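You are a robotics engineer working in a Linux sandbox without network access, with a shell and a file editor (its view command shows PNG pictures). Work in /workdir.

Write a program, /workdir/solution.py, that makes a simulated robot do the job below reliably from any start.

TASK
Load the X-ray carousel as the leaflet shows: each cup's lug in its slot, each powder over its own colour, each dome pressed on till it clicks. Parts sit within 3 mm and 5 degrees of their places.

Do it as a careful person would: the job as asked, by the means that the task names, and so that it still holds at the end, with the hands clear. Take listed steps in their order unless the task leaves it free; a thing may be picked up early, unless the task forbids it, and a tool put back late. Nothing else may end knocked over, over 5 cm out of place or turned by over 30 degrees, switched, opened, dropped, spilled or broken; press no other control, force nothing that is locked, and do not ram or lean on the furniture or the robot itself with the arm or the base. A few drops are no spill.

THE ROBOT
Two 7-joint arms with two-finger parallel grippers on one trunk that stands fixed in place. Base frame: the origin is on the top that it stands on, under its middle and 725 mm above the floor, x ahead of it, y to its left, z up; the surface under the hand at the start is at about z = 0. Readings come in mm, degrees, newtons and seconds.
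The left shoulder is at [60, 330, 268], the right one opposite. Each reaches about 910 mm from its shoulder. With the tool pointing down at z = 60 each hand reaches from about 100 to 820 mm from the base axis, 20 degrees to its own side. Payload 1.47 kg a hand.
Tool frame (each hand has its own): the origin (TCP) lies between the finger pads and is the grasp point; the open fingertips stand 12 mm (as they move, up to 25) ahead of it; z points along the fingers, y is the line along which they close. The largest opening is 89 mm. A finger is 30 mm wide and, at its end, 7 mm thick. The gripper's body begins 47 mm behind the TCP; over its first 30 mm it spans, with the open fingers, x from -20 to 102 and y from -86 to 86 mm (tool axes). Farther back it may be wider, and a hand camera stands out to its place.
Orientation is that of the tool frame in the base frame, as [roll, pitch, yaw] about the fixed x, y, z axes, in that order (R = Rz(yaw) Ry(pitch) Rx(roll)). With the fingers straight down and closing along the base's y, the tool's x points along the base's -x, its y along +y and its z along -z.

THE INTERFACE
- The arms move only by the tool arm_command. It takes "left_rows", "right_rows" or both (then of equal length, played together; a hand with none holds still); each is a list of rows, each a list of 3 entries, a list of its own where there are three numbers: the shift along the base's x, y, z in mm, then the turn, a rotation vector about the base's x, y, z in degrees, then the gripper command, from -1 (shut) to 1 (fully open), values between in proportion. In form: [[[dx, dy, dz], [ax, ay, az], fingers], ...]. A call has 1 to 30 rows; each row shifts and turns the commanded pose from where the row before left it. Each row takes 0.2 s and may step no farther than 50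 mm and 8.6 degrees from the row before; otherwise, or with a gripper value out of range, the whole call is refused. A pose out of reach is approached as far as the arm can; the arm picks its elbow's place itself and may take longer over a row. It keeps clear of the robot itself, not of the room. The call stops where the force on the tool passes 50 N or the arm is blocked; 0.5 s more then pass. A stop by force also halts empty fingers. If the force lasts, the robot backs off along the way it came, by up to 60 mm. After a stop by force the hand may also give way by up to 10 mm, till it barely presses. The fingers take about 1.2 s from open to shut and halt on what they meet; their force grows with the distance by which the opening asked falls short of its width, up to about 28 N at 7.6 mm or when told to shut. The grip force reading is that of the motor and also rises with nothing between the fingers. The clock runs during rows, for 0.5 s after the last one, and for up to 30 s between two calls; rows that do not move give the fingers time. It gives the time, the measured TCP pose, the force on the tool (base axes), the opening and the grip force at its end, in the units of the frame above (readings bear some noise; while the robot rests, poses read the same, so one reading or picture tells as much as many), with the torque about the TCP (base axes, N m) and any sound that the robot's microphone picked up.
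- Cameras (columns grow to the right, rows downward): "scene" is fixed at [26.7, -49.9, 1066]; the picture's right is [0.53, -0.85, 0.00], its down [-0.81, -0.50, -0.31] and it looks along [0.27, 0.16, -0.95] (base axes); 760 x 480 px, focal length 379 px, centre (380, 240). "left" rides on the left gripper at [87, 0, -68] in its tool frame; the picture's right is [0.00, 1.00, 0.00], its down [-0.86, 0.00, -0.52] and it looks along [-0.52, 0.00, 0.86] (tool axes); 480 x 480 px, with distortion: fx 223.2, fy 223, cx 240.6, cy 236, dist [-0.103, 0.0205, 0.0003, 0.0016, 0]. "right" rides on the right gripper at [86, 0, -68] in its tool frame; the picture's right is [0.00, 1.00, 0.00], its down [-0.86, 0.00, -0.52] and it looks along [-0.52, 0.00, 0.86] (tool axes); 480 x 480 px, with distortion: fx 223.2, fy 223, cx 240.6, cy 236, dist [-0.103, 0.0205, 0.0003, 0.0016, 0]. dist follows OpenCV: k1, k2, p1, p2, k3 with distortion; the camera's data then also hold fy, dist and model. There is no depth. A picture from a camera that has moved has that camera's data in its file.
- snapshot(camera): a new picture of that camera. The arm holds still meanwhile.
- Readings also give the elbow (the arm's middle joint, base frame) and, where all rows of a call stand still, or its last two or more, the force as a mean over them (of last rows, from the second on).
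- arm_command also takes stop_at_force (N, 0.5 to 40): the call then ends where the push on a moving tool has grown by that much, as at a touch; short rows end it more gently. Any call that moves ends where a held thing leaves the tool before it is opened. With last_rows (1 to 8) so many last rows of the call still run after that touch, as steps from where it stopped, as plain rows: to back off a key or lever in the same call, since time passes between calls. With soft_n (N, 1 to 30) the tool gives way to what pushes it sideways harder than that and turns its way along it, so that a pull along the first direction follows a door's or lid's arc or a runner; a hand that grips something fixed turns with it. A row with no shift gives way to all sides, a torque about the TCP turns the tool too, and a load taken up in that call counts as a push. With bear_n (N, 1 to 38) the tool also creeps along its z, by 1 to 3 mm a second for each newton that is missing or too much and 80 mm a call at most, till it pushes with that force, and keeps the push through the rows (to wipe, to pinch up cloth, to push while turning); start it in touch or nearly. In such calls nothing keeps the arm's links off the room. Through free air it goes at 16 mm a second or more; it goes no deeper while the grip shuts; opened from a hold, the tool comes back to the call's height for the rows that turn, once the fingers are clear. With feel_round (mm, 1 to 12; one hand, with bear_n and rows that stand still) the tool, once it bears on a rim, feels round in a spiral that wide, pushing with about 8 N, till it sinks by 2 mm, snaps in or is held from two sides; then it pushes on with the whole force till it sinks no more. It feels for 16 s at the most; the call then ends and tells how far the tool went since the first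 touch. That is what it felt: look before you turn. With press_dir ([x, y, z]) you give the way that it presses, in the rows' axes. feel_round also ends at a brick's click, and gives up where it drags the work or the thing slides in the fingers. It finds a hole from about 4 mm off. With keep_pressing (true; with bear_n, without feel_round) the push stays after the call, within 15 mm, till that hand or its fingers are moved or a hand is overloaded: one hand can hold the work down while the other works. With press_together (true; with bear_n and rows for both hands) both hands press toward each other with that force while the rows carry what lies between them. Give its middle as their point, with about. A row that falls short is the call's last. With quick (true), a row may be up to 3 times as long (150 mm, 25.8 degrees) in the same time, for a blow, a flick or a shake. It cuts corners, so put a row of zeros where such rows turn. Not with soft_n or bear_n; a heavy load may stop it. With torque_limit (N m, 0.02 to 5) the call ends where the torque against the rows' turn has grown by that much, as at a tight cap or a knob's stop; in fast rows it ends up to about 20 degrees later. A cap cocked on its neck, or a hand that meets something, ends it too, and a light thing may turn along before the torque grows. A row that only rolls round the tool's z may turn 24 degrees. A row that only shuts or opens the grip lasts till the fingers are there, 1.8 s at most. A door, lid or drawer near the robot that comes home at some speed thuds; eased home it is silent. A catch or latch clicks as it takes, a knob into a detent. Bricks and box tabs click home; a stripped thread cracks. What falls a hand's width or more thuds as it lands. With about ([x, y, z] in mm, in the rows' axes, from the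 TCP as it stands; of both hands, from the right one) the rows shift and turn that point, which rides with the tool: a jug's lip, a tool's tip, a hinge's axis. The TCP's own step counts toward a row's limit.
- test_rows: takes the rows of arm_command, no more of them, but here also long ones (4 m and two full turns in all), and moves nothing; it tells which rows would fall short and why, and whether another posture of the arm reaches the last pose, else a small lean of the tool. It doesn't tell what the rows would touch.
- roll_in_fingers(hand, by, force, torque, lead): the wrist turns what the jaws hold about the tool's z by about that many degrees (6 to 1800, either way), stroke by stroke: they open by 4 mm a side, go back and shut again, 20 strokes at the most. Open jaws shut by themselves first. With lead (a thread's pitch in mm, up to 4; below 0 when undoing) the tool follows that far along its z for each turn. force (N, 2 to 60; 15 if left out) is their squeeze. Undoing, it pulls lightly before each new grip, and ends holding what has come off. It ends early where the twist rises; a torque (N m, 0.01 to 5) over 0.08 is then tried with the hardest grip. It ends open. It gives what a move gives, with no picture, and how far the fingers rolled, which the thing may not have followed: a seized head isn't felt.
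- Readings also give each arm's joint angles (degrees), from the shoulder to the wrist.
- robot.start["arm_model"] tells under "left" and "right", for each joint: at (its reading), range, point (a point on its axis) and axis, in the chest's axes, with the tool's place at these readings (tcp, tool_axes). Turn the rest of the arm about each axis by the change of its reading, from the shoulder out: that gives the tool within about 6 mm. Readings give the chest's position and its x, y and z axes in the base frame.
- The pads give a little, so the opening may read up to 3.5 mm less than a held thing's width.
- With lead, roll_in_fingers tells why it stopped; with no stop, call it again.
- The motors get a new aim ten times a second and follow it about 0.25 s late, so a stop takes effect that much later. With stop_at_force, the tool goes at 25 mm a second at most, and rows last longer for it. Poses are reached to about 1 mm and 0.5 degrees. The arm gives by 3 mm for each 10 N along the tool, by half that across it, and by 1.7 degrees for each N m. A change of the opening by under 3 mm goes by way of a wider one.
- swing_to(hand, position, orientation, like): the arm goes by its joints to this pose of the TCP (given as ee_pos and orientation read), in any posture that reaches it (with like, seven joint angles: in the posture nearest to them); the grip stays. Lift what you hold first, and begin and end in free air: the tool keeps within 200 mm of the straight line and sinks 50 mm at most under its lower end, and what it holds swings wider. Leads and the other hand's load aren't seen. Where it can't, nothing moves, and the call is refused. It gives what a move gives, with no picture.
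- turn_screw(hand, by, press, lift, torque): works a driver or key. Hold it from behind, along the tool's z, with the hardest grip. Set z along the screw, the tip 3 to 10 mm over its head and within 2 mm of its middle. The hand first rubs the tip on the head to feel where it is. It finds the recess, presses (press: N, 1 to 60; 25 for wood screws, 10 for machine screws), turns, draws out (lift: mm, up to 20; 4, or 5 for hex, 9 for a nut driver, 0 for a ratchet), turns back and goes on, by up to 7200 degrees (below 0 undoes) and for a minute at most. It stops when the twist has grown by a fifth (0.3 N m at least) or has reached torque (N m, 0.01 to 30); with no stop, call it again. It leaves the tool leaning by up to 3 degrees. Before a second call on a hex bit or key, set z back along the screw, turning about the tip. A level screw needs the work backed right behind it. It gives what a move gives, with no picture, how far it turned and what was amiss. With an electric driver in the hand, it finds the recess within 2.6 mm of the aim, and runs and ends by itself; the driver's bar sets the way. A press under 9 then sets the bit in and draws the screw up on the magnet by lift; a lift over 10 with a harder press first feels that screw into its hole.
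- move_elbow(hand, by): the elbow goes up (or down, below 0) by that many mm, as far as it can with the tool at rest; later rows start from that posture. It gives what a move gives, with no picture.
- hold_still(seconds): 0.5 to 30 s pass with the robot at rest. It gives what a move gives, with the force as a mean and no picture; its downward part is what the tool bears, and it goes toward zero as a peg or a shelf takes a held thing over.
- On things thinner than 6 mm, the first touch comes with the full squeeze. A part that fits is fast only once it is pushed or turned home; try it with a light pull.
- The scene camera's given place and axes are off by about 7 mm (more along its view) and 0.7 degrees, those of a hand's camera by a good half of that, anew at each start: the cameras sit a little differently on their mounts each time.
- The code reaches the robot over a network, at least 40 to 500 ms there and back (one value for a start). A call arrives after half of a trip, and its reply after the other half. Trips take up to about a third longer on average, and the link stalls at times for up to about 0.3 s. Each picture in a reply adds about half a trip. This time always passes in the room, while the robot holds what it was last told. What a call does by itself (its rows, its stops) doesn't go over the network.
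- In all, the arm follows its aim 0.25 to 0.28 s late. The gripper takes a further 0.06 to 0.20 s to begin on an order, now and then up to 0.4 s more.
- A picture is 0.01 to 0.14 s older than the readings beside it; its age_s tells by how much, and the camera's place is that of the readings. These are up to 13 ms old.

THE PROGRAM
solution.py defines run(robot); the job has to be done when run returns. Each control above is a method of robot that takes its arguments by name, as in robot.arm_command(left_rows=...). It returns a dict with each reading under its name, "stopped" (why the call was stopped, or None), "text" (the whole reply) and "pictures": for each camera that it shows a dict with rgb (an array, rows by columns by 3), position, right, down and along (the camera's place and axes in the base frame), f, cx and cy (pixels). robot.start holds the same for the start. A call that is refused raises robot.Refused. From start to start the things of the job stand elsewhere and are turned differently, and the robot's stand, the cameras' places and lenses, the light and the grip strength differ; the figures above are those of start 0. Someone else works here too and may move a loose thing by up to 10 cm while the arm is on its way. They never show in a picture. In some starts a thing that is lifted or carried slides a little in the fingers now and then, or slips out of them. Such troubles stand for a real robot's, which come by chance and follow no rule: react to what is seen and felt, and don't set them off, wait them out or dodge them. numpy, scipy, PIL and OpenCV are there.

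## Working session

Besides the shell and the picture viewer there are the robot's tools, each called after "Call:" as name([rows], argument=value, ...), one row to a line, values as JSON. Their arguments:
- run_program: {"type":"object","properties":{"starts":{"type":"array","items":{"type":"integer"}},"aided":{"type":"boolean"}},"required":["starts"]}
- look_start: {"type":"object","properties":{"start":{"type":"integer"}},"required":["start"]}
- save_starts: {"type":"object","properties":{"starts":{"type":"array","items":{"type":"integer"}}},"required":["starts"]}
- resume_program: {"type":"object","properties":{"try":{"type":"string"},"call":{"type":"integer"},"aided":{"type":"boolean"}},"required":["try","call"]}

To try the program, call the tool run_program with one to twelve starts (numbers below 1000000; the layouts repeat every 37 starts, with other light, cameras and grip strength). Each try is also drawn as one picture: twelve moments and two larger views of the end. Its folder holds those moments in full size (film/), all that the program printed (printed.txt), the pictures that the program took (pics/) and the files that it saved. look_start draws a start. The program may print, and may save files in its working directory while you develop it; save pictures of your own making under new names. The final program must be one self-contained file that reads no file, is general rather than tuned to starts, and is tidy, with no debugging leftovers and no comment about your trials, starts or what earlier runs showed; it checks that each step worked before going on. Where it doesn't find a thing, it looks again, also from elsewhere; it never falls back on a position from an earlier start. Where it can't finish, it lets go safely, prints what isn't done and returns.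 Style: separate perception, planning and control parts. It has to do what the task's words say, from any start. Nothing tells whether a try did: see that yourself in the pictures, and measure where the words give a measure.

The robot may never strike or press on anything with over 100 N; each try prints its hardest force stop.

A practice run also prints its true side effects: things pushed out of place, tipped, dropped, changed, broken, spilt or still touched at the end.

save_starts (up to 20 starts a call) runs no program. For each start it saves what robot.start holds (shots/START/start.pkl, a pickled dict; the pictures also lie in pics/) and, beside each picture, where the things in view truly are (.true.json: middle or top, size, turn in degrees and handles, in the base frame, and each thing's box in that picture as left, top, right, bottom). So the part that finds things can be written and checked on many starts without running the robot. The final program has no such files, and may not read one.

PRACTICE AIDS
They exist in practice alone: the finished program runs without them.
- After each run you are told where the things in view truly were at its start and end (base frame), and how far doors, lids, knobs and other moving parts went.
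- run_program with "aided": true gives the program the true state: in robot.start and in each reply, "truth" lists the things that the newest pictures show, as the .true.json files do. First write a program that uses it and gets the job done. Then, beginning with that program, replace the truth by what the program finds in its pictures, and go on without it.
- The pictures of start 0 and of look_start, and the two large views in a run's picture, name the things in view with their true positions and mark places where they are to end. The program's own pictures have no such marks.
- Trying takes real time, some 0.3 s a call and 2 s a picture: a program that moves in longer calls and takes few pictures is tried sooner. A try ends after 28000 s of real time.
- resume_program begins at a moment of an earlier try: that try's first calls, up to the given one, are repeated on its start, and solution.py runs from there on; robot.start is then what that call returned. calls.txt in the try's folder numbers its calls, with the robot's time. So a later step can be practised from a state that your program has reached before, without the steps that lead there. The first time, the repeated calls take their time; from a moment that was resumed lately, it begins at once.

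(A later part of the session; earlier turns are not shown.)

```bash
cd /workdir && wc -l src/*.py && cat src/1_*.py src/2_*.py
```

```text
  216 src/1_geometry.py
  364 src/2_view.py
  257 src/3_find.py
  199 src/4_watch.py
  217 src/5_plan.py
  158 src/6_choose.py
  118 src/7_control.py
  364 src/8_job.py
 1893 total
"""Load the X-ray carousel in the leaflet's order: four cups, four powders, four domes.

The file has five parts: geometry (sizes and frames), perception (pictures to poses),
planning (poses to grasps and paths), control (paths to robot calls) and the job.
Lengths are in mm, angles in degrees and forces in newtons.
"""
from collections import Counter
from contextlib import suppress
from copy import copy
from dataclasses import dataclass, field
from typing import NamedTuple

import cv2
import numpy as np
from scipy.ndimage import gaussian_filter1d, maximum_filter
from scipy.sparse.csgraph import dijkstra
from scipy.spatial.transform import Rotation

# ======================================================================================
# Geometry
# ======================================================================================


class Shape(NamedTuple):
    """One kind of part. Its frame lies in the middle of its foot; a cup's lug is on +x."""
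    name: str
    radius: float
    height: float
    wall: float     # height of the straight wall by which it is gripped
    seat: float     # height of its foot over the bench when it is in place
    depth: float    # how far it slides into or over its mate
    free: float     # height over its foot that the fingertips must leave free


CUP = Shape("cup", radius=22, height=22, wall=16, seat=12, depth=6, free=7.8)
POWDER = Shape("powder", radius=15, height=14, wall=13, seat=29, depth=5, free=6.6)
DOME = Shape("dome", radius=22, height=25, wall=10, seat=28, depth=6, free=2.2)
STACK = (CUP, POWDER, DOME)
CLUTTER_TOP = 26.0      # no part on the bench stands higher

LUG_END, LUG_HALF_WIDTH, LUG_TOP = 30.0, 3.0, 6.0
PLATE_RADIUS, PLATE_TOP, KNOB_RADIUS, KNOB_TOP = 88.0, 12.0, 11.0, 38.0
RING_CIRCLE, RING_INNER, RING_OUTER, RING_TOP = 53.0, 23.0, 29.0, 18.0
STATIONS = {"red": 0.0, "blue": 90.0, "yellow": 180.0, "green": 270.0}
LEAFLET_HALF_WIDTH, LEAFLET_LENGTH, LEAFLET_SLOPE = 210.0, 298.0, 62.0

HANDS = ("left", "right")
OTHER = {"left": "right", "right": "left"}
SHOULDER = {"left": np.array([60.0, 330.0, 268.0]), "right": np.array([60.0, -330.0, 268.0])}
ARM_LENGTH, WRIST_OFFSET, WRIST_BACK = 649.0, 76.0, 247.0
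MAST = np.array([[0.0, 0.0, 115.0], [-200.0, 0.0, 850.0]])
MAST_PLATE = np.array([[-108.0, -30.0, 95.0], [82.0, 30.0, 120.0]])
MAST_FOOT_RADIUS, MAST_FOOT_TOP, FLANGE_RADIUS, FLANGE_TOP = 47.0, 95.0, 64.0, 12.0
FULL_GAP, FINGER_HALF_WIDTH = 89.0, 15.0
UP = np.array([0.0, 0.0, 1.0])
BENCH_CELLS = np.array([[x, y, 0.0] for x in range(-100, 901, 25) for y in range(-900, 901, 25)])


class Setback(Exception):
    """A step did not work; the job takes stock and tries again."""


def wrap(angle):
    return (angle + 180.0) % 360.0 - 180.0


def length(vectors):
    return np.linalg.norm(vectors, axis=-1)


def unit(vectors):
    return vectors / np.maximum(length(vectors), 1e-9)[..., None]


def heading(vectors):
    return np.degrees(np.arctan2(vectors[..., 1], vectors[..., 0]))


def direction(angles):
    radians = np.radians(angles)
    return np.stack([np.cos(radians), np.sin(radians), np.zeros_like(radians)], -1)


def frame(position=(0, 0, 0), turn=(0, 0, 0)):
    """Poses (4 x 4) from positions and rotation vectors; both may be arrays."""
    position, turn = np.broadcast_arrays(np.asarray(position, float), np.asarray(turn, float))
    pose = np.tile(np.eye(4), position.shape[:-1] + (1, 1))
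    matrices = Rotation.from_rotvec(np.radians(turn.reshape(-1, 3))).as_matrix()
    pose[..., :3, :3] = matrices.reshape(turn.shape[:-1] + (3, 3))
    pose[..., :3, 3] = position
    return pose


def upright(position=(0, 0, 0), yaw=0.0):
    return frame(position, np.multiply.outer(yaw, UP))


def origin(pose):
    return pose[..., :3, 3]


def yaw_of(pose):
    return heading(pose[..., :3, 0])


def tilt_of(pose):
    return np.degrees(np.arccos(np.clip(pose[..., 2, 2], -1, 1)))


def turn_between(start, end):
    return Rotation.from_matrix(end[:3, :3] @ start[:3, :3].T).as_rotvec(degrees=True)


def between(start, end, shares):
    """Poses at these shares of the straight way from one pose to another."""
    shift, turn = origin(end) - origin(start), turn_between(start, end)
    shares = np.asarray(shares)[..., None]
    return frame(origin(start) + shares * shift, shares * turn) @ frame(-origin(start)) @ start


def raised(pose, height):
    return frame(height * UP) @ pose


def apply(pose, points):
    """Points (n x 3) carried by one pose or by an array of poses."""
    return points @ np.swapaxes(pose[..., :3, :3], -1, -2) + pose[..., None, :3, 3]


def circle(radius, z, step=15.0):
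    return radius * direction(np.arange(0.0, 360.0, step)) + z * UP


def cylinder(radius, foot, top):
    return np.vstack([circle(radius, foot), circle(radius, top)])


def lattice(*axes):
    return np.stack(np.meshgrid(*axes, indexing="ij"), -1).reshape(-1, len(axes)).astype(float)


def leaflet_point(across, up):
    """Points of the printed sheet. The leaflet's frame is mid foot edge, with y to the back."""
    slope = np.radians(LEAFLET_SLOPE)
    return np.stack(np.broadcast_arrays(across, up * np.cos(slope), up * np.sin(slope)), -1)


def station_frame(colour, z=0.0):
    """A station in the carousel's frame; its x runs out through the slot."""
    return upright(yaw=STATIONS[colour]) @ frame([RING_CIRCLE, 0, z])


def fingertip(gap):
    """How far the fingertips stand ahead of the TCP at this opening."""
    return np.interp(gap, [0, 30, 44, 60, 75, FULL_GAP], [24.8, 24.7, 23.5, 21.1, 17.3, 12.3])


class Posture(NamedTuple):
    """One arm as it was last read."""
    tool: np.ndarray
    elbow: np.ndarray
    joints: np.ndarray
    gap: float


@dataclass(eq=False)
class Part:
    """A loose part as it was last seen."""
    shape: Shape
    pose: np.ndarray
    colour: str = ""
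    lug_seen: bool = False
    score: float = 0.0
    error: float = 0.0      # how far off its place may be
    failures: Counter = field(default_factory=Counter)      # of each hand to pick it up

    def __str__(self):
        return f"{self.colour} {self.shape.name}".strip()

    @property
    def standing(self):
        """Whether it stands on the bench, rather than lies on something."""
        return origin(self.pose)[2] < 0.5


@dataclass
class World:
    """All that is known about the bench."""
    leaflet: np.ndarray = None
    carousel: np.ndarray = None
    parts: list = field(default_factory=list)
    places: list = field(default_factory=list)      # where parts have stood: open bench for certain
    loaded: dict = field(default_factory=lambda: dict.fromkeys(STATIONS, 0))
    doubt: np.ndarray = field(default_factory=lambda: np.ones(len(BENCH_CELLS)))    # may a part hide here

    def seat(self, colour, shape):
        return self.carousel @ station_frame(colour, shape.seat)

    def stack_top(self, colour):
        return max([RING_TOP] + [shape.seat + shape.height for shape in STACK[:self.loaded[colour]]])

    def stations_for(self, shape, colour=""):
        """The stations that take such a part next."""
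        return [station for station, count in self.loaded.items()
                if count == STACK.index(shape) and colour in ("", station)]

    def station_capped_by(self, part):
        """The station, if any, on whose cup a loose dome sits squarely."""
        return next((station for station in self.stations_for(DOME) if part.shape is DOME and tilt_of(part.pose) < 7
                     and length(origin(part.pose) - origin(self.seat(station, DOME))) < 3), None)

    def suspect(self, point):
        """Note that a part probably lies near this point."""
        self.doubt += 20 * np.exp(-(length((BENCH_CELLS - point)[:, :2]) / 90) ** 2)


# ======================================================================================
# Perception
# ======================================================================================

GREY = np.array([0.3, 0.45, 0.25])
HUES = {"red": 3.0, "yellow": 46.0, "green": 135.0, "blue": 217.0}
CHROMA = {"red": np.array([1.0, -0.5, -0.5]), "yellow": np.array([0.5, 0.5, -1.0]),
          "green": np.array([-0.7, 1.0, -0.3]), "blue": np.array([-1.0, 0.0, 1.0])}


def read(image, pixels):
    """Interpolated values of an image at pixel places; zero outside it."""
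    flat = np.clip(pixels, -9, 9999).astype(np.float32).reshape(-1, pixels.shape[-2], 2)
    return cv2.remap(image, flat, None, cv2.INTER_LINEAR).reshape(pixels.shape[:-1] + image.shape[2:])


class View:
    """A white-balanced picture with its camera's pose and the error that this pose may cause.

    Two masks tell which pixels may show a loose part (clear) and which may show its foot (bench).
    """

    def __init__(self, picture, pose, error=0.0):
        self.pose, self.error = pose, error
        self.focal = np.array([picture["f"], picture.get("fy", picture["f"])])
        self.centre = np.array([picture["cx"], picture["cy"]])
        self.distortion = np.asarray(picture.get("dist", np.zeros(5)), float)
        rgb = picture["rgb"].astype(np.float32)
        some = rgb[::4, ::4].reshape(-1, 3) + 1
        some = some[some.sum(1) >= np.median(some.sum(1))]
        cast = np.median(some / some.mean(1, keepdims=True), 0)
        self.rgb = rgb / np.clip(cast, 0.75, 1.3)
        self.grey = (self.rgb @ GREY).astype(np.float32)
        self.clear, self.bench = np.ones((2, *self.grey.shape), np.float32)

    def __copy__(self):
        twin = object.__new__(View)
        vars(twin).update(vars(self), clear=self.clear.copy(), bench=self.bench.copy())
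        return twin

    def pixels(self, points):
        """Pixel places of points that are given in the camera's frame."""
        k1, k2, p1, p2, k3 = self.distortion
        depth = np.maximum(points[..., 2], 0.15 * length(points))
        x, y = points[..., 0] / depth, points[..., 1] / depth
        r2 = x * x + y * y
        gain = 1 + r2 * (k1 + r2 * (k2 + r2 * k3)) + 99 * (points[..., 2] <= 0)
        return self.centre + self.focal * np.stack(
            [x * gain + 2 * p1 * x * y + p2 * (r2 + 2 * x * x),
             y * gain + 2 * p2 * x * y + p1 * (r2 + 2 * y * y)], -1)

    def project(self, points):
        return self.pixels((points - origin(self.pose)) @ self.pose[:3, :3])

    def on_plane(self, pixels, z):
        """Where the rays of these pixels meet the level plane at height z."""
        flat = ((np.reshape(pixels, (-1, 1, 2)) - self.centre) / self.focal).astype(float)
        flat = cv2.undistortPoints(flat, np.eye(3), self.distortion)[:, 0]
        rays = np.c_[flat, np.ones(len(flat))] @ self.pose[:3, :3].T
        eye = origin(self.pose)
        return eye + rays * ((z - eye[2]) / np.minimum(rays[:, 2:], -0.01))

    def scale(self, points):
        """Pixels to the mm at these points."""
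        return self.focal[0] / length(points - origin(self.pose))

    def error_at(self, point):
        """How far off a place measured in this view may be."""
        return self.error + 1.25 / self.scale(point) ** 2 / unit(origin(self.pose) - point)[2]

    def shows(self, points):
        return read(self.clear, self.project(points)) > 0.99

    def shows_bench(self, points):
        return read(self.bench, self.project(points)) > 0.99

    def blot(self, points, *masks):
        ahead = points[(points - origin(self.pose)) @ self.pose[:3, 2] > 1]
        for mask in masks * (len(ahead) > 2):
            corners = np.clip(self.project(ahead), -9999, 9999).round().astype(np.int32)
            cv2.fillConvexPoly(mask, cv2.convexHull(corners), 0)

    def hide(self, points):
        """Mask a convex body."""
        self.blot(points, self.clear, self.bench)

    def hide_standing(self, points):
        """Mask a convex body before whose foot a part may stand."""
        self.blot(points, self.bench)
        if points[:, 2].max() > CLUTTER_TOP:
            self.hide(np.maximum(points, [-np.inf, -np.inf, CLUTTER_TOP]))

    def hide_rod(self, start, end, radius):
        ball = radius * unit(lattice(*[[-1, -0.4, 0.4, 1]] * 3))
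        knots = np.linspace(start, end, 5)
        for one, other in zip(knots, knots[1:]):
            self.hide(np.vstack([one + ball, other + ball]))

    def colour_map(self, colour):
        """How surely (0 to 1) each pixel has this colour."""
        hue, saturation, value = cv2.split(cv2.cvtColor(self.rgb, cv2.COLOR_RGB2HSV))
        vivid = np.clip((saturation * value / (value + 15) - 0.15) / 0.12, 0, 1)
        return (vivid * np.clip((26 - np.abs(wrap(hue - HUES[colour]))) / 8, 0, 1)).astype(np.float32)

    def edge_field(self, faint, unshade=0.0):
        """The slope of lightness, less a share of soft shading, scaled to length 1 where it is well over faint."""
        sharp, soft = (cv2.GaussianBlur(np.log(self.grey + 25), (0, 0), blur) for blur in (0.7, 3))
        smooth = sharp - unshade * soft
        slope = np.dstack([cv2.Sobel(smooth, cv2.CV_32F, dx, 1 - dx) / 8 for dx in (1, 0)])
        power = (slope * slope).sum(2)
        return slope * (self.clear / np.sqrt(power + 6 * float(np.median(power)) + faint ** 2))[..., None]


def camera_pose(picture):
    pose = frame(picture["position"])
    axes = np.array([picture["right"], picture["down"], picture["along"]]).T
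    pose[:3, :3] = Rotation.from_matrix(axes).as_matrix()
    return pose


def hide_gripper(view, tool, gap, margin):
    """Mask the hand that carries the camera."""
    tip, half = fingertip(gap), FINGER_HALF_WIDTH + margin
    for side in (-1, 1):
        inner = gap / 2 - margin / 2
        view.hide(apply(tool, np.vstack([
            lattice([-half, half], [side * inner, side * (gap / 2 + 7 + margin)], [tip + margin]),
            lattice([-half, half], [side * inner, side * (gap / 2 + 16 + margin)], [tip - 44])])))
        view.hide(apply(tool, np.vstack([
            lattice([-half, half], [side * inner, side * (gap / 2 + 26 + margin)], [tip - 42 + margin]),
            lattice([-half, half], [side * (gap / 2 + 4), side * (gap / 2 + 50)], [-66])])))
    view.hide(apply(tool, lattice([10, 35 + margin], np.linspace(-90, 90, 13), [-53 + margin, -80])))


def hide_stand(view):
    """Mask the mast and the arms' columns."""
    view.hide_standing(cylinder(MAST_FOOT_RADIUS + 4, 0, MAST_FOOT_TOP))
    view.hide(lattice(*(MAST_PLATE + [[-4], [4]]).T))
    view.hide_rod(*MAST, 22)
    for shoulder in SHOULDER.values():
        foot = shoulder * [1, 1, 0]
        view.hide_standing(foot + cylinder(FLANGE_RADIUS + 3, 0, FLANGE_TOP))
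        view.hide_standing(foot + cylinder(50, 0, 80))
        view.hide(foot + lattice([-105, 0], [-30, 30], [0, 60]))
        view.hide_rod(foot + 80 * UP, shoulder, 52)


def hide_arm(view, hand, elbow, tool):
    wrist, palm, camera = apply(tool, np.array([[0, 0, -WRIST_BACK], [0, 0, -45], [92, 0, -78]]))
    view.hide_rod(SHOULDER[hand], elbow, 85)
    view.hide_rod(elbow, wrist, 80)
    view.hide_rod(wrist, palm, 68)
    view.hide_rod(palm, camera, 26)


def hide_leaflet(view, leaflet):
    across, up = lattice(np.linspace(-1, 1, 9) * (LEAFLET_HALF_WIDTH + 10),
                         np.linspace(-8, LEAFLET_LENGTH + 10, 7)).T
    view.hide_standing(apply(leaflet, leaflet_point(across, up) - [0, 6, 0]))


def hide_part(view, shape, pose, margin):
    view.hide(apply(pose, cylinder(shape.radius + margin, -margin, shape.height)))
    if shape is CUP:
        half = LUG_HALF_WIDTH + margin
        view.hide(apply(pose, lattice([0, LUG_END + margin], [-half, half], [-margin, LUG_TOP])))


# ---- Outlines of the things, and fitting them to the edges in a picture -----------------

class Edges(NamedTuple):
    """Points on edges. Across a signed edge, rgb @ channel grows in the direction outward."""
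    points: np.ndarray
    tangents: np.ndarray
    outward: np.ndarray
    channel: np.ndarray
    signed: np.ndarray


def edge(points, tangents, outward, channel=None):
    """An edge from its points; without a channel it may be light to dark or dark to light."""
    columns = np.broadcast_arrays(points, tangents, outward, GREY if channel is None else channel)
    return Edges(*columns, np.full(len(points), channel is not None))


def join(edges):
    return Edges(*map(np.concatenate, zip(*edges)))


def rim(eye, radius, z, facing=(-1, 1), channel=None, angles=None, centre=np.zeros(3)):
    """The stretch of a level circle whose outer side faces the eye, in plan, by a cosine in this range."""
    outward = direction(np.arange(0, 360, 10.0) if angles is None else angles)
    points = centre + radius * outward + z * UP
    cosine = (unit((eye - points) * [1, 1, 0]) * outward).sum(1)
    keep = (cosine.clip(-1, 1) >= facing[0]) & (cosine.clip(-1, 1) <= facing[1])
    return edge(points[keep], np.cross(UP, outward[keep]), outward[keep], channel)


def lug_outline(eye, lifted=False):
    """The lug's skyline; aloft, where the ground may be as black, only so much as has the cup behind it."""
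    low, high = np.array([[CUP.radius, -LUG_HALF_WIDTH, 0], [LUG_END, LUG_HALF_WIDTH, LUG_TOP]])
    middle, half, axes = (low + high) / 2, (high - low) / 2, np.eye(3)
    edges = []
    for along in range(3):
        for first, second in lattice([-1, 1], [-1, 1]):
            faces = first * axes[along - 1], second * axes[along - 2]
            centre = middle + half * sum(faces)
            if (faces[0] @ (eye - centre) > 0) != (faces[1] @ (eye - centre) > 0):
                points = centre + np.outer(np.linspace(-0.6, 0.6, 6), half * axes[along])
                backed = length((points + (points - eye) * points[:, 2:] / eye[2])[:, :2]) < CUP.radius
                keep = ~behind_cup(points, eye) & (backed | (not lifted))
                edges.append(edge(points[keep], axes[along], sum(faces), GREY))
    return join(edges)


def behind_cup(points, eye):
    """Whether the cup's body hides these points of its own frame from the eye."""
    rays = eye - points
    reach = (CUP.wall - points[..., 2]) / np.maximum(rays[..., 2], 1)
    nearest = -(points * rays)[..., :2].sum(-1) / np.maximum(length(rays[..., :2]) ** 2, 1)
    passing = points + rays * np.clip(nearest, 0, reach)[..., None]
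    return length(passing[..., :2]) < CUP.radius - 0.3


def glass_outline(eye):
    """The skyline of a dome's glass, which is half an ellipsoid."""
    centre, size = 10.0 * UP, np.array([20.0, 20.0, 14.6])
    sight = (eye - centre) / size
    distance, sight = length(sight), unit(sight)
    side = unit(np.cross(UP, sight + [1e-6, 0, 0]))
    around = circle(1, 0, 10.0)[:, :2] @ [side, np.cross(sight, side)]
    points = sight / distance + np.sqrt(1 - distance ** -2) * around
    keep = points[:, 2] > 0.15
    return edge(centre + size * points[keep], size * np.cross(sight, around[keep]), around[keep])


def cup_outline(eye, lifted=False):
    """The edges of a cup that do not move with the light: its lug, its flanks and, aloft, its skyline."""
    edges = [lug_outline(eye, lifted), rim(eye, 22.0, 16.0, (-0.35, 0.35)), rim(eye, 16.0, 21.6, (-0.35, 0.35), GREY)]
    return join(edges + lifted * [rim(eye, 22.0, 0.3, (0.15, 1)), rim(eye, 17.5, 20.8, (-1, -0.35))])


def part_outline(shape, eye, colour=""):
    """The round edges of a part that show from the eye, all in the part's frame."""
    if shape is CUP:
        edges = [rim(eye, 22.0, 0.3, (0.15, 1)), rim(eye, 22.0, 16.0, (-0.35, 1)),
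                 rim(eye, 17.8, 20.5, (0.35, 1), -GREY), rim(eye, 16.0, 21.0, (-1, 0.35), GREY),
                 rim(eye, 14.6, 17.0, (-1, 0), -GREY)]
    elif shape is POWDER:
        gain, loss = (CHROMA[colour], -CHROMA[colour]) if colour else (None, None)
        edges = [rim(eye, 12.85, 13.4, channel=loss), rim(eye, 15.0, 11.4, (0.2, 1), gain),
                 rim(eye, 15.0, 5.4, (0.2, 1), loss), rim(eye, 14.6, 12.2, (-1, 0))]
    else:
        edges = [rim(eye, 21.8, 0.2, (0.05, 1), GREY), rim(eye, 21.6, 9.4, (-1, 0), GREY),
                 rim(eye, 20.0, 10.0, (0.1, 1), -GREY), glass_outline(eye)]
    return join(edges)


def carousel_outline(eye):
    edges = [rim(eye, PLATE_RADIUS, 10.3, (-1, 0), GREY, np.arange(0, 360, 5.0))]
    for colour, angle in STATIONS.items():
        ring = {"angles": angle + np.arange(20, 341, 8.0), "centre": RING_CIRCLE * direction(angle)}
        edges += [rim(eye, RING_OUTER, RING_TOP, (-1, 1), -CHROMA[colour], **ring),
                  rim(eye, RING_INNER, RING_TOP, (0, 1), CHROMA[colour], **ring)]
    return join(edges)


def eye_in(pose, view):
    return origin(np.linalg.inv(pose) @ view.pose)


def trace(view, edges, seen_as):
    """Pixel places and outward normals of edges whose frame has the pose seen_as in the camera."""
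    pixels, along, out = (view.pixels(apply(seen_as, edges.points + 0.05 * step))
                          for step in (0, edges.tangents, edges.outward))
    normals = unit((along - pixels)[..., ::-1] * [1, -1])
    return pixels, normals * np.where(((out - pixels) * normals).sum(-1) < 0, -1, 1)[..., None]


def doubled(vectors):
    """Plane vectors with their angles doubled, so that opposite ones become the same."""
    x, y = vectors[..., 0], vectors[..., 1]
    return np.stack([x * x - y * y, 2 * x * y], -1)


def pose_scores(view, edges, poses):
    """How well (up to 1) the picture's edges follow a colourless outline at each of these poses."""
    def scores(some):
        pixels, normals = trace(view, edges, np.linalg.inv(view.pose) @ some)
        slope = read(edge_field, pixels)
        across = (slope * normals).sum(-1) * edges.channel.sum(1)
        astray = length(slope) ** 2 - across ** 2
        return (across * np.where(edges.signed, np.abs(across), across) - astray).mean(-1)

    edge_field = view.edge_field(faint=0.04, unshade=0.7)
    return np.concatenate([scores(poses[first:first + 2000]) for first in range(0, len(poses), 2000)])


def best_pose(view, edges, poses):
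    return poses[pose_scores(view, edges, poses).argmax()]


def match_edges(view, edges, seen_as, reach):
    """Search across each edge point for the picture's edge; gives points, pixels and normals."""
    pixels, normals = trace(view, edges, seen_as)
    steps = np.arange(-reach - 2, reach + 2.01, 0.25)
    lines = pixels[:, None] + normals[:, None] * steps[:, None]
    signal = (read(view.rgb, lines) * edges.channel[:, None]).sum(-1)
    slope = 4 * gaussian_filter1d(signal, 2.5, axis=1, order=1)[:, 7:-7]
    slope, steps = np.where(edges.signed[:, None], slope, np.abs(slope)), steps[8:-8]
    before, here, after = slope[:, :-2], slope[:, 1:-1], slope[:, 2:]
    peaks = here * ((here >= before) & (here > after) & (here > 1.0))
    best = np.arange(len(pixels)), (peaks * np.exp(-(steps / reach) ** 2)).argmax(1)
    bend = np.minimum((before - 2 * here + after)[best], -1e-6)
    shift = steps[best[1]] + 0.125 * (before - after)[best] / bend
    shown = read(view.clear, lines[:, 8:-8]).min(1) > 0.99
    found = shown & (peaks[best] > 0)
    return edges.points[found], (pixels + normals * shift[:, None])[found], normals[found], shown.sum()


class Fit(NamedTuple):
    values: np.ndarray
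    share: float    # of the outline in sight that lies on an edge, in the worst view
    count: int      # outline points that lie on an edge, in the worst view


def fit_outline(views, outline, seen_as, spread, reaches=(4, 3, 2, 2)):
    """Fit the values for which the poses seen_as(values), one a view, put an outline on its edges.

    The values start at zero, and spread tells how far from zero each may well be.
    """
    def errors(values):
        return [((view.pixels(apply(pose, points)) - pixels) * normals).sum(1)
                for view, pose, (points, pixels, normals, _) in zip(views, seen_as(values), matches)]

    values, prior = np.zeros(len(spread)), np.diag(np.asarray(spread, float) ** -2)
    for reach in reaches:
        matches = [match_edges(view, outline(origin(np.linalg.inv(pose))), pose, reach)
                   for view, pose in zip(views, seen_as(values))]
        error = np.concatenate(errors(values))
        slopes = np.array([np.concatenate(errors(values + 0.01 * axis)) - error
                           for axis in np.eye(len(values))]) / 0.01
        step = np.zeros(len(values))
        for width in reach * np.array([1, 0.5, 0.25, 0.25]):
            weighted = slopes / (1 + ((error + step @ slopes) / width) ** 2)
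            step = -np.linalg.solve(weighted @ slopes.T + prior, weighted @ error + prior @ values)
        values = values + step
    counts = np.array([(np.abs(error) < 0.9).sum() for error in errors(values)])
    return Fit(values, (counts / np.maximum([match[3] for match in matches], 1)).min(), counts.min())


def fit_pose(view, outline, pose, spread, reaches=(4, 3, 2, 2)):
    """Refine a pose; spread is given for shifts along and turns about its own axes, 0 for none."""
    free = np.flatnonzero(spread)

    def moved(values):
        return pose @ frame(*(values @ np.eye(6)[free]).reshape(2, 3))

    to_camera = np.linalg.inv(view.pose)
    fit = fit_outline([view], outline, lambda values: [to_camera @ moved(values)],
                      np.take(spread, free), reaches)
    return moved(fit.values), fit
```

```bash
cd /workdir && cat src/3_*.py src/4_*.py
```

```text
# ---- The leaflet ------------------------------------------------------------------------

# The leaflet's drawings as ellipses: across, up, half width, half height, darkness.
LEAFLET_DRAWINGS = ((-135, 192, 61, 41, 1.0), (-1, 185, 54, 40, 0.45), (133, 184, 53, 38, 0.45),
                    (-135, 52, 51, 37, 0.4), (0, 68, 61, 41, 0.8), (133, 67, 52, 52, 0.8))


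def leaflet_darkness(across, up):
    darkness = 0.35 * ((up > 270) & (across < 40))
    for centre, level, half_width, half_height, dark in LEAFLET_DRAWINGS:
        radius = np.hypot((across - centre) / half_width, (up - level) / half_height)
        darkness = darkness + dark * np.clip((1 - radius) / 0.2 + 0.5, 0, 1)
    return darkness


def leaflet_match(view, yaw, feet, step):
    """Correlation of the leaflet's print with a view, for a grid of foot points with rows across it."""
    dark = cv2.GaussianBlur(-np.log(view.grey + 15), (0, 0), 0.2 * step)
    layers = np.dstack([view.bench, view.bench * dark, view.bench * dark * dark])
    across = np.arange(-(204 // step), 204 // step + 1) * step
    rows = np.arange(10, 295, max(step, 15))
    plain, printed, squared = 0, 0, 0
    for up in rows:
        seen = read(layers, view.project(feet + apply(upright(yaw=yaw), leaflet_point([0], up))))
        darkness = leaflet_darkness(across, up)[None]
        plain, printed, squared = (
            total + cv2.filter2D(seen.astype(float), -1, darkness ** power, borderType=cv2.BORDER_CONSTANT)
            for power, total in enumerate((plain, printed, squared)))
    count = plain[..., 0] + 1e-3
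    covariance = printed[..., 1] - printed[..., 0] * plain[..., 1] / count
    print_spread = squared[..., 0] - printed[..., 0] ** 2 / count + 1
    view_spread = plain[..., 2] - plain[..., 1] ** 2 / count + 0.02 * count
    return covariance / np.sqrt(print_spread * np.abs(view_spread)), count / (len(rows) * len(across))


def find_leaflet(views):
    """The pose of the leaflet, which faces the robot, or None."""
    def search(centre, yaws, half_width, half_depth, step):
        best = (-1, None)
        across = np.arange(-half_width - 205, half_width + 205, step)
        grid = lattice(np.arange(-half_depth, half_depth, step), across, [0])[:, [1, 0, 2]]
        for yaw in yaws:
            feet = apply(upright(centre, yaw), grid).reshape(-1, len(across), 3)
            matches = (leaflet_match(view, yaw, feet, step) for view in views)
            score = sum(correlation ** 3 * shown for correlation, shown in matches)
            score = score * (np.abs(across) <= half_width)
            if score.max() > best[0]:
                best = score.max(), upright(feet.reshape(-1, 3)[score.argmax()], yaw)
        return best

    _, pose = search([480, 0, 0], np.arange(-156, -23, 6), 520, 260, 13)
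    score, pose = search(origin(pose), yaw_of(pose) + np.arange(-5, 5.1, 1.25), 24, 24, 4)
    return pose if score > 0.15 else None


# ---- The carousel -----------------------------------------------------------------------

def spot_carousel(view):
    """A rough pose of the carousel from its four coloured rings, or None."""
    step = 2.5
    xs, ys = np.arange(-150, 850, step), np.arange(-800, 800, step)
    ground = lattice(xs, ys, [RING_TOP]).reshape(len(xs), len(ys), 3)
    pixels = view.project(ground)
    clear = read(view.bench, pixels)
    radius = length(lattice(*[np.arange(-17, 18) * step] * 2)).reshape(35, 35)
    band = (np.abs(radius - (RING_INNER + RING_OUTER) / 2) < 3).astype(np.float32)
    beside = (np.abs(radius - 39) < 3).astype(np.float32)
    kernel = band / band.sum() - beside / beside.sum()
    pad = int(RING_CIRCLE / step) + 2
    rings = {colour: np.pad(np.sqrt(np.clip(cv2.filter2D(
        read(view.colour_map(colour), pixels) * clear, -1, kernel), 0, 1)), pad) for colour in STATIONS}
    best = (1.5, None)
    for yaw in np.arange(0, 360, 3.0):
        score = 0
        for colour, angle in STATIONS.items():
            i, j, _ = pad + np.round(RING_CIRCLE * direction(yaw + angle) / step).astype(int)
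            score = score + rings[colour][i:i + len(xs), j:j + len(ys)]
        if score.max() > best[0]:
            best = score.max(), upright(ground.reshape(-1, 3)[score.argmax()] * [1, 1, 0], yaw)
    return best[1]


def hide_load(view, carousel, world):
    """Mask what stands over the carousel's rings."""
    view.hide(apply(carousel, cylinder(KNOB_RADIUS + 1, RING_TOP, KNOB_TOP)))
    for colour, count in world.loaded.items():
        for shape in STACK[:count]:
            body = cylinder(shape.radius, max(shape.seat, RING_TOP), shape.seat + shape.wall)
            crown = circle(0.8 * shape.radius, shape.seat + shape.height)
            view.hide(apply(carousel @ station_frame(colour), np.vstack([body, crown])))


def find_carousel(view, world):
    """The carousel's pose in a view, or None. It is sought first where it was last seen."""
    def refine(guess):
        masked = copy(view)
        hide_load(masked, guess, world)
        pose, fit = fit_pose(masked, carousel_outline, guess, (5, 5, 5 if view.error else 0, 0, 0, 5),
                             (6, 4, 3, 2, 2))
        return upright(origin(pose) * [1, 1, 0], yaw_of(pose)) if fit.share > 0.6 and fit.count > 35 else None

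    pose = None if world.carousel is None else refine(world.carousel)
    if pose is None and (guess := spot_carousel(view)) is not None:
        pose = refine(guess)
    return pose


def calibrate_camera(views, carousel, world):
    """The correction of a hand camera's mount under which all its views show one carousel.

    Gives that correction and the carousel's pose, or None where the views do not agree.
    """
    def unpack(values):
        return frame(values[:3], values[3:6]), carousel @ upright([*values[6:8], 0], values[8])

    def seen_as(values):
        correction, pose = unpack(values)
        return [np.linalg.inv(view.pose @ correction) @ pose for view in views]

    for view in views:
        hide_load(view, carousel, world)
    fit = fit_outline(views, carousel_outline, seen_as, (4, 4, 4, 0.5, 0.5, 0.5, 8, 8, 4),
                      (9, 7, 5, 4, 3, 2, 2))
    return unpack(fit.values) if fit.share > 0.7 and fit.count > 40 else None


# ---- The parts --------------------------------------------------------------------------

LUG_SCORE = 0.36


def lug_turns(view, pose):
    """The turns of a cup about its own axis that put its x on something dark and narrow, the likeliest first."""
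    angles = np.arange(0, 360, 2.0)
    spots = apply(upright(yaw=angles), lattice(np.arange(22, 34, 1.0), [0], [LUG_TOP - 2]))
    pixels = view.project(apply(pose, spots))
    shown = (read(view.clear, pixels) > 0.99).all(1)
    light = gaussian_filter1d(gaussian_filter1d(read(view.grey, pixels), 1.2, axis=1).min(1), 2, mode="wrap")
    beside = np.minimum(np.roll(light, 10), np.roll(light, -10))
    contrast = (1 - light / (beside + 1)) * shown
    peaks = np.flatnonzero((contrast > 0.15) & (contrast == maximum_filter(contrast, 11, mode="wrap")))
    return angles[peaks[np.argsort(-contrast[peaks])][:3]]


def lug_score(view, pose):
    """How well (up to 1) the picture shows a lug where a cup at this pose has it."""
    edges = lug_outline(eye_in(pose, view))
    return pose_scores(view, edges, pose[None])[0] if len(edges.points) > 13 else 0.0


def scan_outline(view, edge_field, shape):
    """Places on the bench where the outline of an upright part fits the picture."""
    tile, pad = 32, 80
    padded = cv2.copyMakeBorder(edge_field, *[pad, pad + tile] * 2, cv2.BORDER_CONSTANT)
    rows, columns = view.grey.shape
    scores = np.zeros((rows + tile, columns + tile), np.float32)
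    corners = lattice(range(0, columns, tile), range(0, rows, tile)).astype(int)
    for corner, point in zip(corners, view.on_plane(corners + tile // 2, shape.wall)):
        left, top = corner
        if length(point - [350, 0, 0]) > 1000 or view.scale(point) < 0.3 \
                or not view.clear[top:top + tile, left:left + tile].any():
            continue
        pose = frame(point - shape.wall * UP)
        pixels, normals = trace(view, part_outline(shape, eye_in(pose, view)), np.linalg.inv(view.pose) @ pose)
        starts = corner + pad + np.clip(np.round(pixels - corner - tile // 2), -pad, pad).astype(int)
        total = sum(padded[v:v + tile, u:u + tile] @ weight for (u, v), weight in zip(starts, doubled(normals)))
        scores[top:top + tile, left:left + tile] = total / len(starts)
    peaks = np.argwhere((scores > 0.25) & (scores == maximum_filter(scores, 7)))
    if not len(peaks):
        return []
    feet = view.on_plane(peaks[np.argsort(-scores[tuple(peaks.T)]), ::-1], shape.wall) - shape.wall * UP
    return feet[view.shows_bench(feet[:, None] + circle(shape.radius, 0)).mean(1) > 0.7][:40]


def tones(view, shape, pose):
    """The colour on top of a part, if any, and the log odds that it has a dome's dark rim and amber glass."""
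    def rgb(*circles):
        return read(view.rgb, view.project(apply(pose, np.array([circle(*size) for size in circles])))) + 2

    top = np.median(rgb((4, 15), (9, 15)), (0, 1))
    bench = np.median(rgb((shape.radius + 14, shape.wall / 2)), (0, 1))
    hue, saturation, value = cv2.cvtColor(top[None, None], cv2.COLOR_RGB2HSV)[0, 0]
    colour = min(HUES, key=lambda name: abs(wrap(hue - HUES[name])))
    vivid = saturation * value / (value + 15) > 0.27 and abs(wrap(hue - HUES[colour])) < 25
    wall = np.median((rgb((21, 10), (21.5, 7), (21.5, 3.5)) @ GREY).min(0))
    amber = np.log(top * top / bench) @ [0.5, 0, -0.5]
    return colour if vivid else "", 13.5 + 100 * amber - 15 * (wall + top @ GREY) / (bench @ GREY)


def roundness(view, edge_field, shape, pose):
    """How well (up to 1) the picture's edges follow the least supported third of a part's outline."""
    pixels, normals = trace(view, part_outline(shape, eye_in(pose, view)), np.linalg.inv(view.pose) @ pose)
    scores = (read(edge_field, pixels) * doubled(normals)).sum(-1)
    sectors = (heading(normals) // 60).astype(int) % 6
    return np.sort(np.bincount(sectors, scores, 6) / np.maximum(np.bincount(sectors, None, 6), 1))[:2].mean()


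def measure_cup(view, pose):
    """A cup's pose, and whether its lug shows. Its rims are faint and alike, so all places near are tried."""
    shifts = frame(lattice(*[np.arange(-11, 11.1, 0.55)] * 2, [0]))
    pose = best_pose(view, part_outline(CUP, eye_in(pose, view)), pose @ shifts)
    moves = lattice(*[np.arange(-2.4, 2.5, 0.6)] * 2, [0], np.arange(-9, 9.1, 1.5))
    for turn in lug_turns(view, pose):
        turned = pose @ upright(yaw=turn)
        eye = eye_in(turned, view)
        turned = best_pose(view, join([part_outline(CUP, eye), lug_outline(eye)]),
                           turned @ upright(moves[:, :3], moves[:, 3]))
        if lug_score(view, turned) > LUG_SCORE:
            return fit_pose(view, cup_outline, turned, (1, 1, 0, 0, 0, 3), (2, 1.5))[0], True
    return pose @ upright(yaw=heading(-eye_in(pose, view))), False


def measure_standing(view, shape, pose, colour):
    """The exact pose of a part that stands upright about at this pose, and whether a lug shows."""
    if shape is CUP:
        return measure_cup(view, pose)
    return fit_pose(view, lambda eye: part_outline(shape, eye, colour), pose, (2, 2, 0, 0, 0, 0), (3, 2, 1.5))[0], False


def identify(view, edge_field, shape, guess, known):
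    """The part of this shape that stands about at the guessed pose and how sure (0 to 3) its kind is, or None.

    A cup in the shade looks much like a dome, so its lug and what was seen there before count as well.
    """
    colour, _ = tones(view, shape, guess)
    if bool(colour) != (shape is POWDER) or roundness(view, edge_field, shape, guess) < 0.05 \
            or view.shows(apply(guess, circle(shape.radius, shape.wall))).mean() < 0.85:
        return None
    pose, lug_seen = measure_standing(view, shape, guess, colour)
    score = max(roundness(view, edge_field, shape, tried) for tried in (guess, pose))
    before = [part for part in known if length(origin(part.pose) - origin(pose)) < 20]
    domed = max(tones(view, shape, tried)[1] for tried in (guess, pose)) + 2 * any(part.shape is DOME for part in before) \
        - 4 * (lug_seen or any(part.lug_seen for part in before))
    if score < (0.12 if colour else 0.2) or (not colour and domed > 0) != (shape is DOME):
        return None
    sureness = {CUP: 2 * lug_seen, POWDER: 3, DOME: min(domed, 3)}[shape]
    return Part(shape, pose, colour, lug_seen, score, view.error_at(origin(pose))), sureness


def find_parts(view, known=()):
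    """All parts that stand upright on the bench in the clear part of a view."""
    def distinct(part, other):
        middles = np.array([origin(one.pose) + one.shape.height / 2 * UP for one in (part, other)])
        room = part.shape.radius + other.shape.radius
        return length(middles[0] - middles[1]) > room - 6 \
            and length(np.diff(view.project(middles), axis=0))[0] > 0.55 * room * view.scale(middles[0])

    edge_field = doubled(view.edge_field(faint=0.008))
    found = [identify(view, edge_field, shape, frame(point), known)
             for shape in STACK for point in scan_outline(view, edge_field, shape)]
    parts = []
    for part, _ in sorted(filter(None, found), key=lambda pair: (-pair[1], -pair[0].score)):
        if all(distinct(part, other) for other in parts):
            parts.append(part)
    return parts


def measure_held(view, part, pose, way, limits):
    """The pose of a gripped part that may have slid along this way and turned about its own axis, or None."""
    def moved(values):
        return frame(np.multiply.outer(values[..., 0], way)) @ pose @ upright(yaw=values[..., 1])

    def outline(eye):
        return cup_outline(eye, lifted=True) if part.shape is CUP else part_outline(part.shape, eye, part.colour)

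    eye, to_camera = eye_in(pose, view), np.linalg.inv(view.pose)
    lug_shows = part.shape is CUP and abs(heading(eye)) < 80
    moves = lattice(np.arange(*limits, 0.5), np.arange(-24, 25, 1.5) if lug_shows else [0])
    edges = join([part_outline(part.shape, eye)] + 2 * lug_shows * [lug_outline(eye, lifted=True)])
    start = moves[(pose_scores(view, edges, moved(moves)) - np.abs(moves) @ [0.005, 0.002]).argmax()]
    fit = fit_outline([view], outline, lambda values: [to_camera @ moved(start + values)],
                      (1.0, 3.0 if lug_shows else 0.01), (2, 2))
    return moved(start + fit.values) if fit.share > 0.3 else None


def shows_part(view, part):
    """Whether a view shows a part about at its pose."""
    if part.colour:
        top = view.project(apply(part.pose, circle(8, part.shape.height)))
        return read(view.colour_map(part.colour), top).mean() > 0.5
    poses = part.pose @ frame(lattice(*[np.arange(-1.5, 1.6, 0.75)] * 3))
    return pose_scores(view, part_outline(part.shape, eye_in(part.pose, view)), poses).max() > 0.22


# ---- Parts that lie on other things ------------------------------------------------------

# The height of each thing's top against the distance from its axis.
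PROFILES = {"cup": ([0, 15.9, 16, 18, 18.1, 22], [17, 17, 22, 22, 16, 16]),
            "powder": ([0, 15], [14, 14]),
            "dome": ([0, 8, 14, 18, 20, 22], [24.6, 23.4, 20.4, 16.4, 10, 10]),
            "ring": ([0, RING_INNER - 0.1, RING_INNER, RING_OUTER], [0, 0, RING_TOP, RING_TOP]),
            "plate": ([0, KNOB_RADIUS, KNOB_RADIUS + 0.1, PLATE_RADIUS], [KNOB_TOP, KNOB_TOP, PLATE_TOP, PLATE_TOP])}


def relief(world, points):
    """How high the known things stand at these points of the bench."""
    things = [("plate", world.carousel), *((part.shape.name, part.pose) for part in world.parts if part.standing)]
    for station, count in world.loaded.items():
        things += [("ring", world.carousel @ station_frame(station)),
                   *((shape.name, world.seat(station, shape)) for shape in STACK[:count])]
    heights = np.zeros(len(points), np.float32)
    for name, pose in things:
        top = origin(pose)[2] + np.interp(length((points - origin(pose))[:, :2]), *PROFILES[name], right=-99)
        np.maximum(heights, top, out=heights)
    return heights


def lying_poses(world, shape, centre, reach):
    """For each mm of a square, the pose in which a part would lie on whatever is under it."""
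    rim_size, size = int(shape.radius), 2 * reach + 1
    span = np.arange(-reach - rim_size, reach + rim_size + 1)
    ground = relief(world, centre + lattice(span, span, [0])).reshape(len(span), len(span))
    sole = [circle(shape.radius - 0.4, 0, 7.5)] + [circle(shape.radius * share, 0, 30.0) for share in (0.4, 0.75)]
    sole = (np.vstack(sole) if shape is not DOME else np.vstack([sole[0], circle(19, 0)])).round().astype(int)
    turns = lattice(*[np.arange(-36, 37, 3)] * 2, [0])
    turns = turns[length(turns) <= 36]
    lowest, best = np.full((size, size), np.inf), np.zeros((size, size), int)
    for index, normal in enumerate(frame(turn=turns)[:, :3, 2]):
        drops = (sole @ normal / normal[2]).astype(np.float32)
        heights = np.max([ground[i:i + size, j:j + size] + drop for (i, j, _), drop in zip(sole + rim_size, drops)], 0)
        best[heights < lowest] = index
        lowest = np.minimum(lowest, heights)
    places = centre * [1, 1, 0] + lattice(*[span[rim_size:-rim_size]] * 2, [0]) + lowest.reshape(-1, 1) * UP
    return frame(places, turns[best.ravel()])[lowest.ravel() > 1]


def find_lying(views, world, part, centre, reach):
    """The pose near centre in which the views best show this part lying on something, and how well."""
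    def scores(poses):
        total = 0
        for view in views:
            eye = origin(view.pose) - origin(poses).mean(0)
            total = total + pose_scores(view, part_outline(part.shape, eye), poses)
            if part.colour:
                tops = view.project(apply(poses, np.vstack([circle(radius, 14, 45.0) for radius in (4, 10)])))
                total = total + 0.5 * (read(view.colour_map(part.colour), tops).mean(1) - 0.6)
        return total / len(views)

    poses = lying_poses(world, part.shape, centre, reach)
    _, patches = np.unique((origin(poses) - centre + 20)[:, :2] // 40, axis=0, return_inverse=True)
    found = []
    for patch in np.unique(patches):
        some = poses[patches.ravel() == patch]
        found.append(max(zip(scores(some), some), key=lambda pair: pair[0]))
    best = (0.0, None)
    for score, pose in sorted(found, key=lambda pair: -pair[0])[:3]:
        for step in (1.0, 1.0, 0.5):
            moves = lattice(*[[-step, 0, step]] * 5, [0])
            some = pose @ frame(moves[:, :3], 2 * moves[:, 3:])
            score, pose = max(zip(scores(some) - 0.002 * length(moves), some), key=lambda pair: pair[0])
        best = max(best, (score, pose), key=lambda pair: pair[0])
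    return best[1], best[0]


# ---- Keeping the world up to date ---------------------------------------------------------

def merge_parts(world, view, found):
    """Enter the parts found in a view, and strike those that it plainly shows to be gone."""
    def apart(pair):
        return length(origin(pair[0].pose) - origin(pair[1].pose))

    unmatched, new = list(world.parts), list(found)
    for old, seen in sorted(((old, seen) for old in world.parts for seen in found if str(old) == str(seen)), key=apart):
        if old in unmatched and seen in new and apart((old, seen)) < 22 + old.error + seen.error:
            unmatched.remove(old)
            new.remove(seen)
            moved = apart((old, seen)) > 1 + old.error + seen.error
            if old.lug_seen and not seen.lug_seen and not moved:
                seen.pose, seen.lug_seen = upright(origin(seen.pose), yaw_of(old.pose)), True
            if moved or seen.error < old.error + 1:
                old.pose, old.lug_seen, old.error = seen.pose, seen.lug_seen, seen.error
            elif seen.lug_seen and not old.lug_seen:
                old.pose, old.lug_seen = upright(origin(old.pose), yaw_of(seen.pose)), True
            old.score = max(old.score, seen.score)
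    for old in unmatched:
        around = apply(old.pose, cylinder(old.shape.radius + 5, 0, old.shape.height))
        if not view.error and view.scale(origin(old.pose)) > 0.85 and view.shows_bench(around).all():
            world.parts.remove(old)
            world.suspect(origin(old.pose))
    world.parts += new
    world.places += [origin(part.pose) for part in found if part.score > 0.42 and part.error < 30]


class Cameras:
    """Takes pictures, masks the robot in them, and enters what they show in the world."""

    def __init__(self, robot, arms, world):
        self.robot, self.arms, self.world = robot, arms, world
        self.mounts = {hand: np.linalg.inv(arms[hand].tool) @ camera_pose(robot.start["pictures"][hand])
                       for hand in HANDS}
        self.calibrated = set()

    def hand_view(self, hand, picture):
        """A hand camera's picture with only its own gripper masked."""
        posture, exact = self.arms[hand], hand in self.calibrated
        view = View(picture, posture.tool @ self.mounts[hand], 0 if exact else 12)
        hide_gripper(view, posture.tool, posture.gap, 2 if exact else 6)
        return view

    def blank_view(self, hand):
        """A view that only serves to tell what the hand's camera can see."""
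        return self.hand_view(hand, self.robot.start["pictures"][hand])

    def view(self, camera, picture=None):
        picture = picture or self.robot.snapshot(camera=camera)["pictures"][camera]
        view = self.hand_view(camera, picture) if camera in HANDS else View(picture, camera_pose(picture), 25)
        hide_stand(view)
        for hand in HANDS:
            if hand != camera:
                hide_arm(view, hand, self.arms[hand].elbow, self.arms[hand].tool)
        if self.world.leaflet is not None:
            hide_leaflet(view, self.world.leaflet)
        return view

    def calibrate(self, hand, views):
        """Correct a hand camera's mount by its views of the carousel; tells whether they agree."""
        result = calibrate_camera(views, self.world.carousel, self.world)
        if result is not None:
            correction, self.world.carousel = result
            self.mounts[hand] = self.mounts[hand] @ correction
            self.calibrated.add(hand)
        return result is not None

    def note_carousel(self, view):
        """Enter the carousel's pose if the view shows it, and tell whether it does."""
        known, pose = self.world.carousel, find_carousel(view, self.world)
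        if pose is not None:
            error = view.error_at(origin(pose))
            if known is None or error < 3 or length(origin(pose) - origin(known)) > error:
                self.world.carousel = pose
        return pose is not None

    def note(self, view):
        """Enter all that a view shows of the bench."""
        world, view = self.world, copy(view)
        self.note_carousel(view)
        if world.carousel is not None:
            view.hide_standing(apply(world.carousel, cylinder(PLATE_RADIUS + 1, 0, PLATE_TOP)))
            hide_load(view, world.carousel, world)
        found = find_parts(view, world.parts)
        merge_parts(world, view, [part for part in found if bench_prior(world, origin(part.pose)) > 0.02])
        world.doubt *= 1 - cell_quality(view)


def bench_prior(world, points):
    """How likely (up to 1) parts are to stand at these points: they are set out before the leaflet."""
    across, back, _ = ((points - origin(world.leaflet)) @ world.leaflet[:3, :3]).T
    return np.exp(-(across / 580) ** 4 - ((back + 220) / 320) ** 4)


def cell_quality(view):
    """How likely a view is to reveal a part in each cell of the bench."""
    corners = BENCH_CELLS[:, None] + circle(24, 12, 90.0)
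    return view.shows_bench(corners).all(1) * np.interp(view.scale(BENCH_CELLS), [0.3, 0.45, 0.7], [0, 0.7, 0.95])
```

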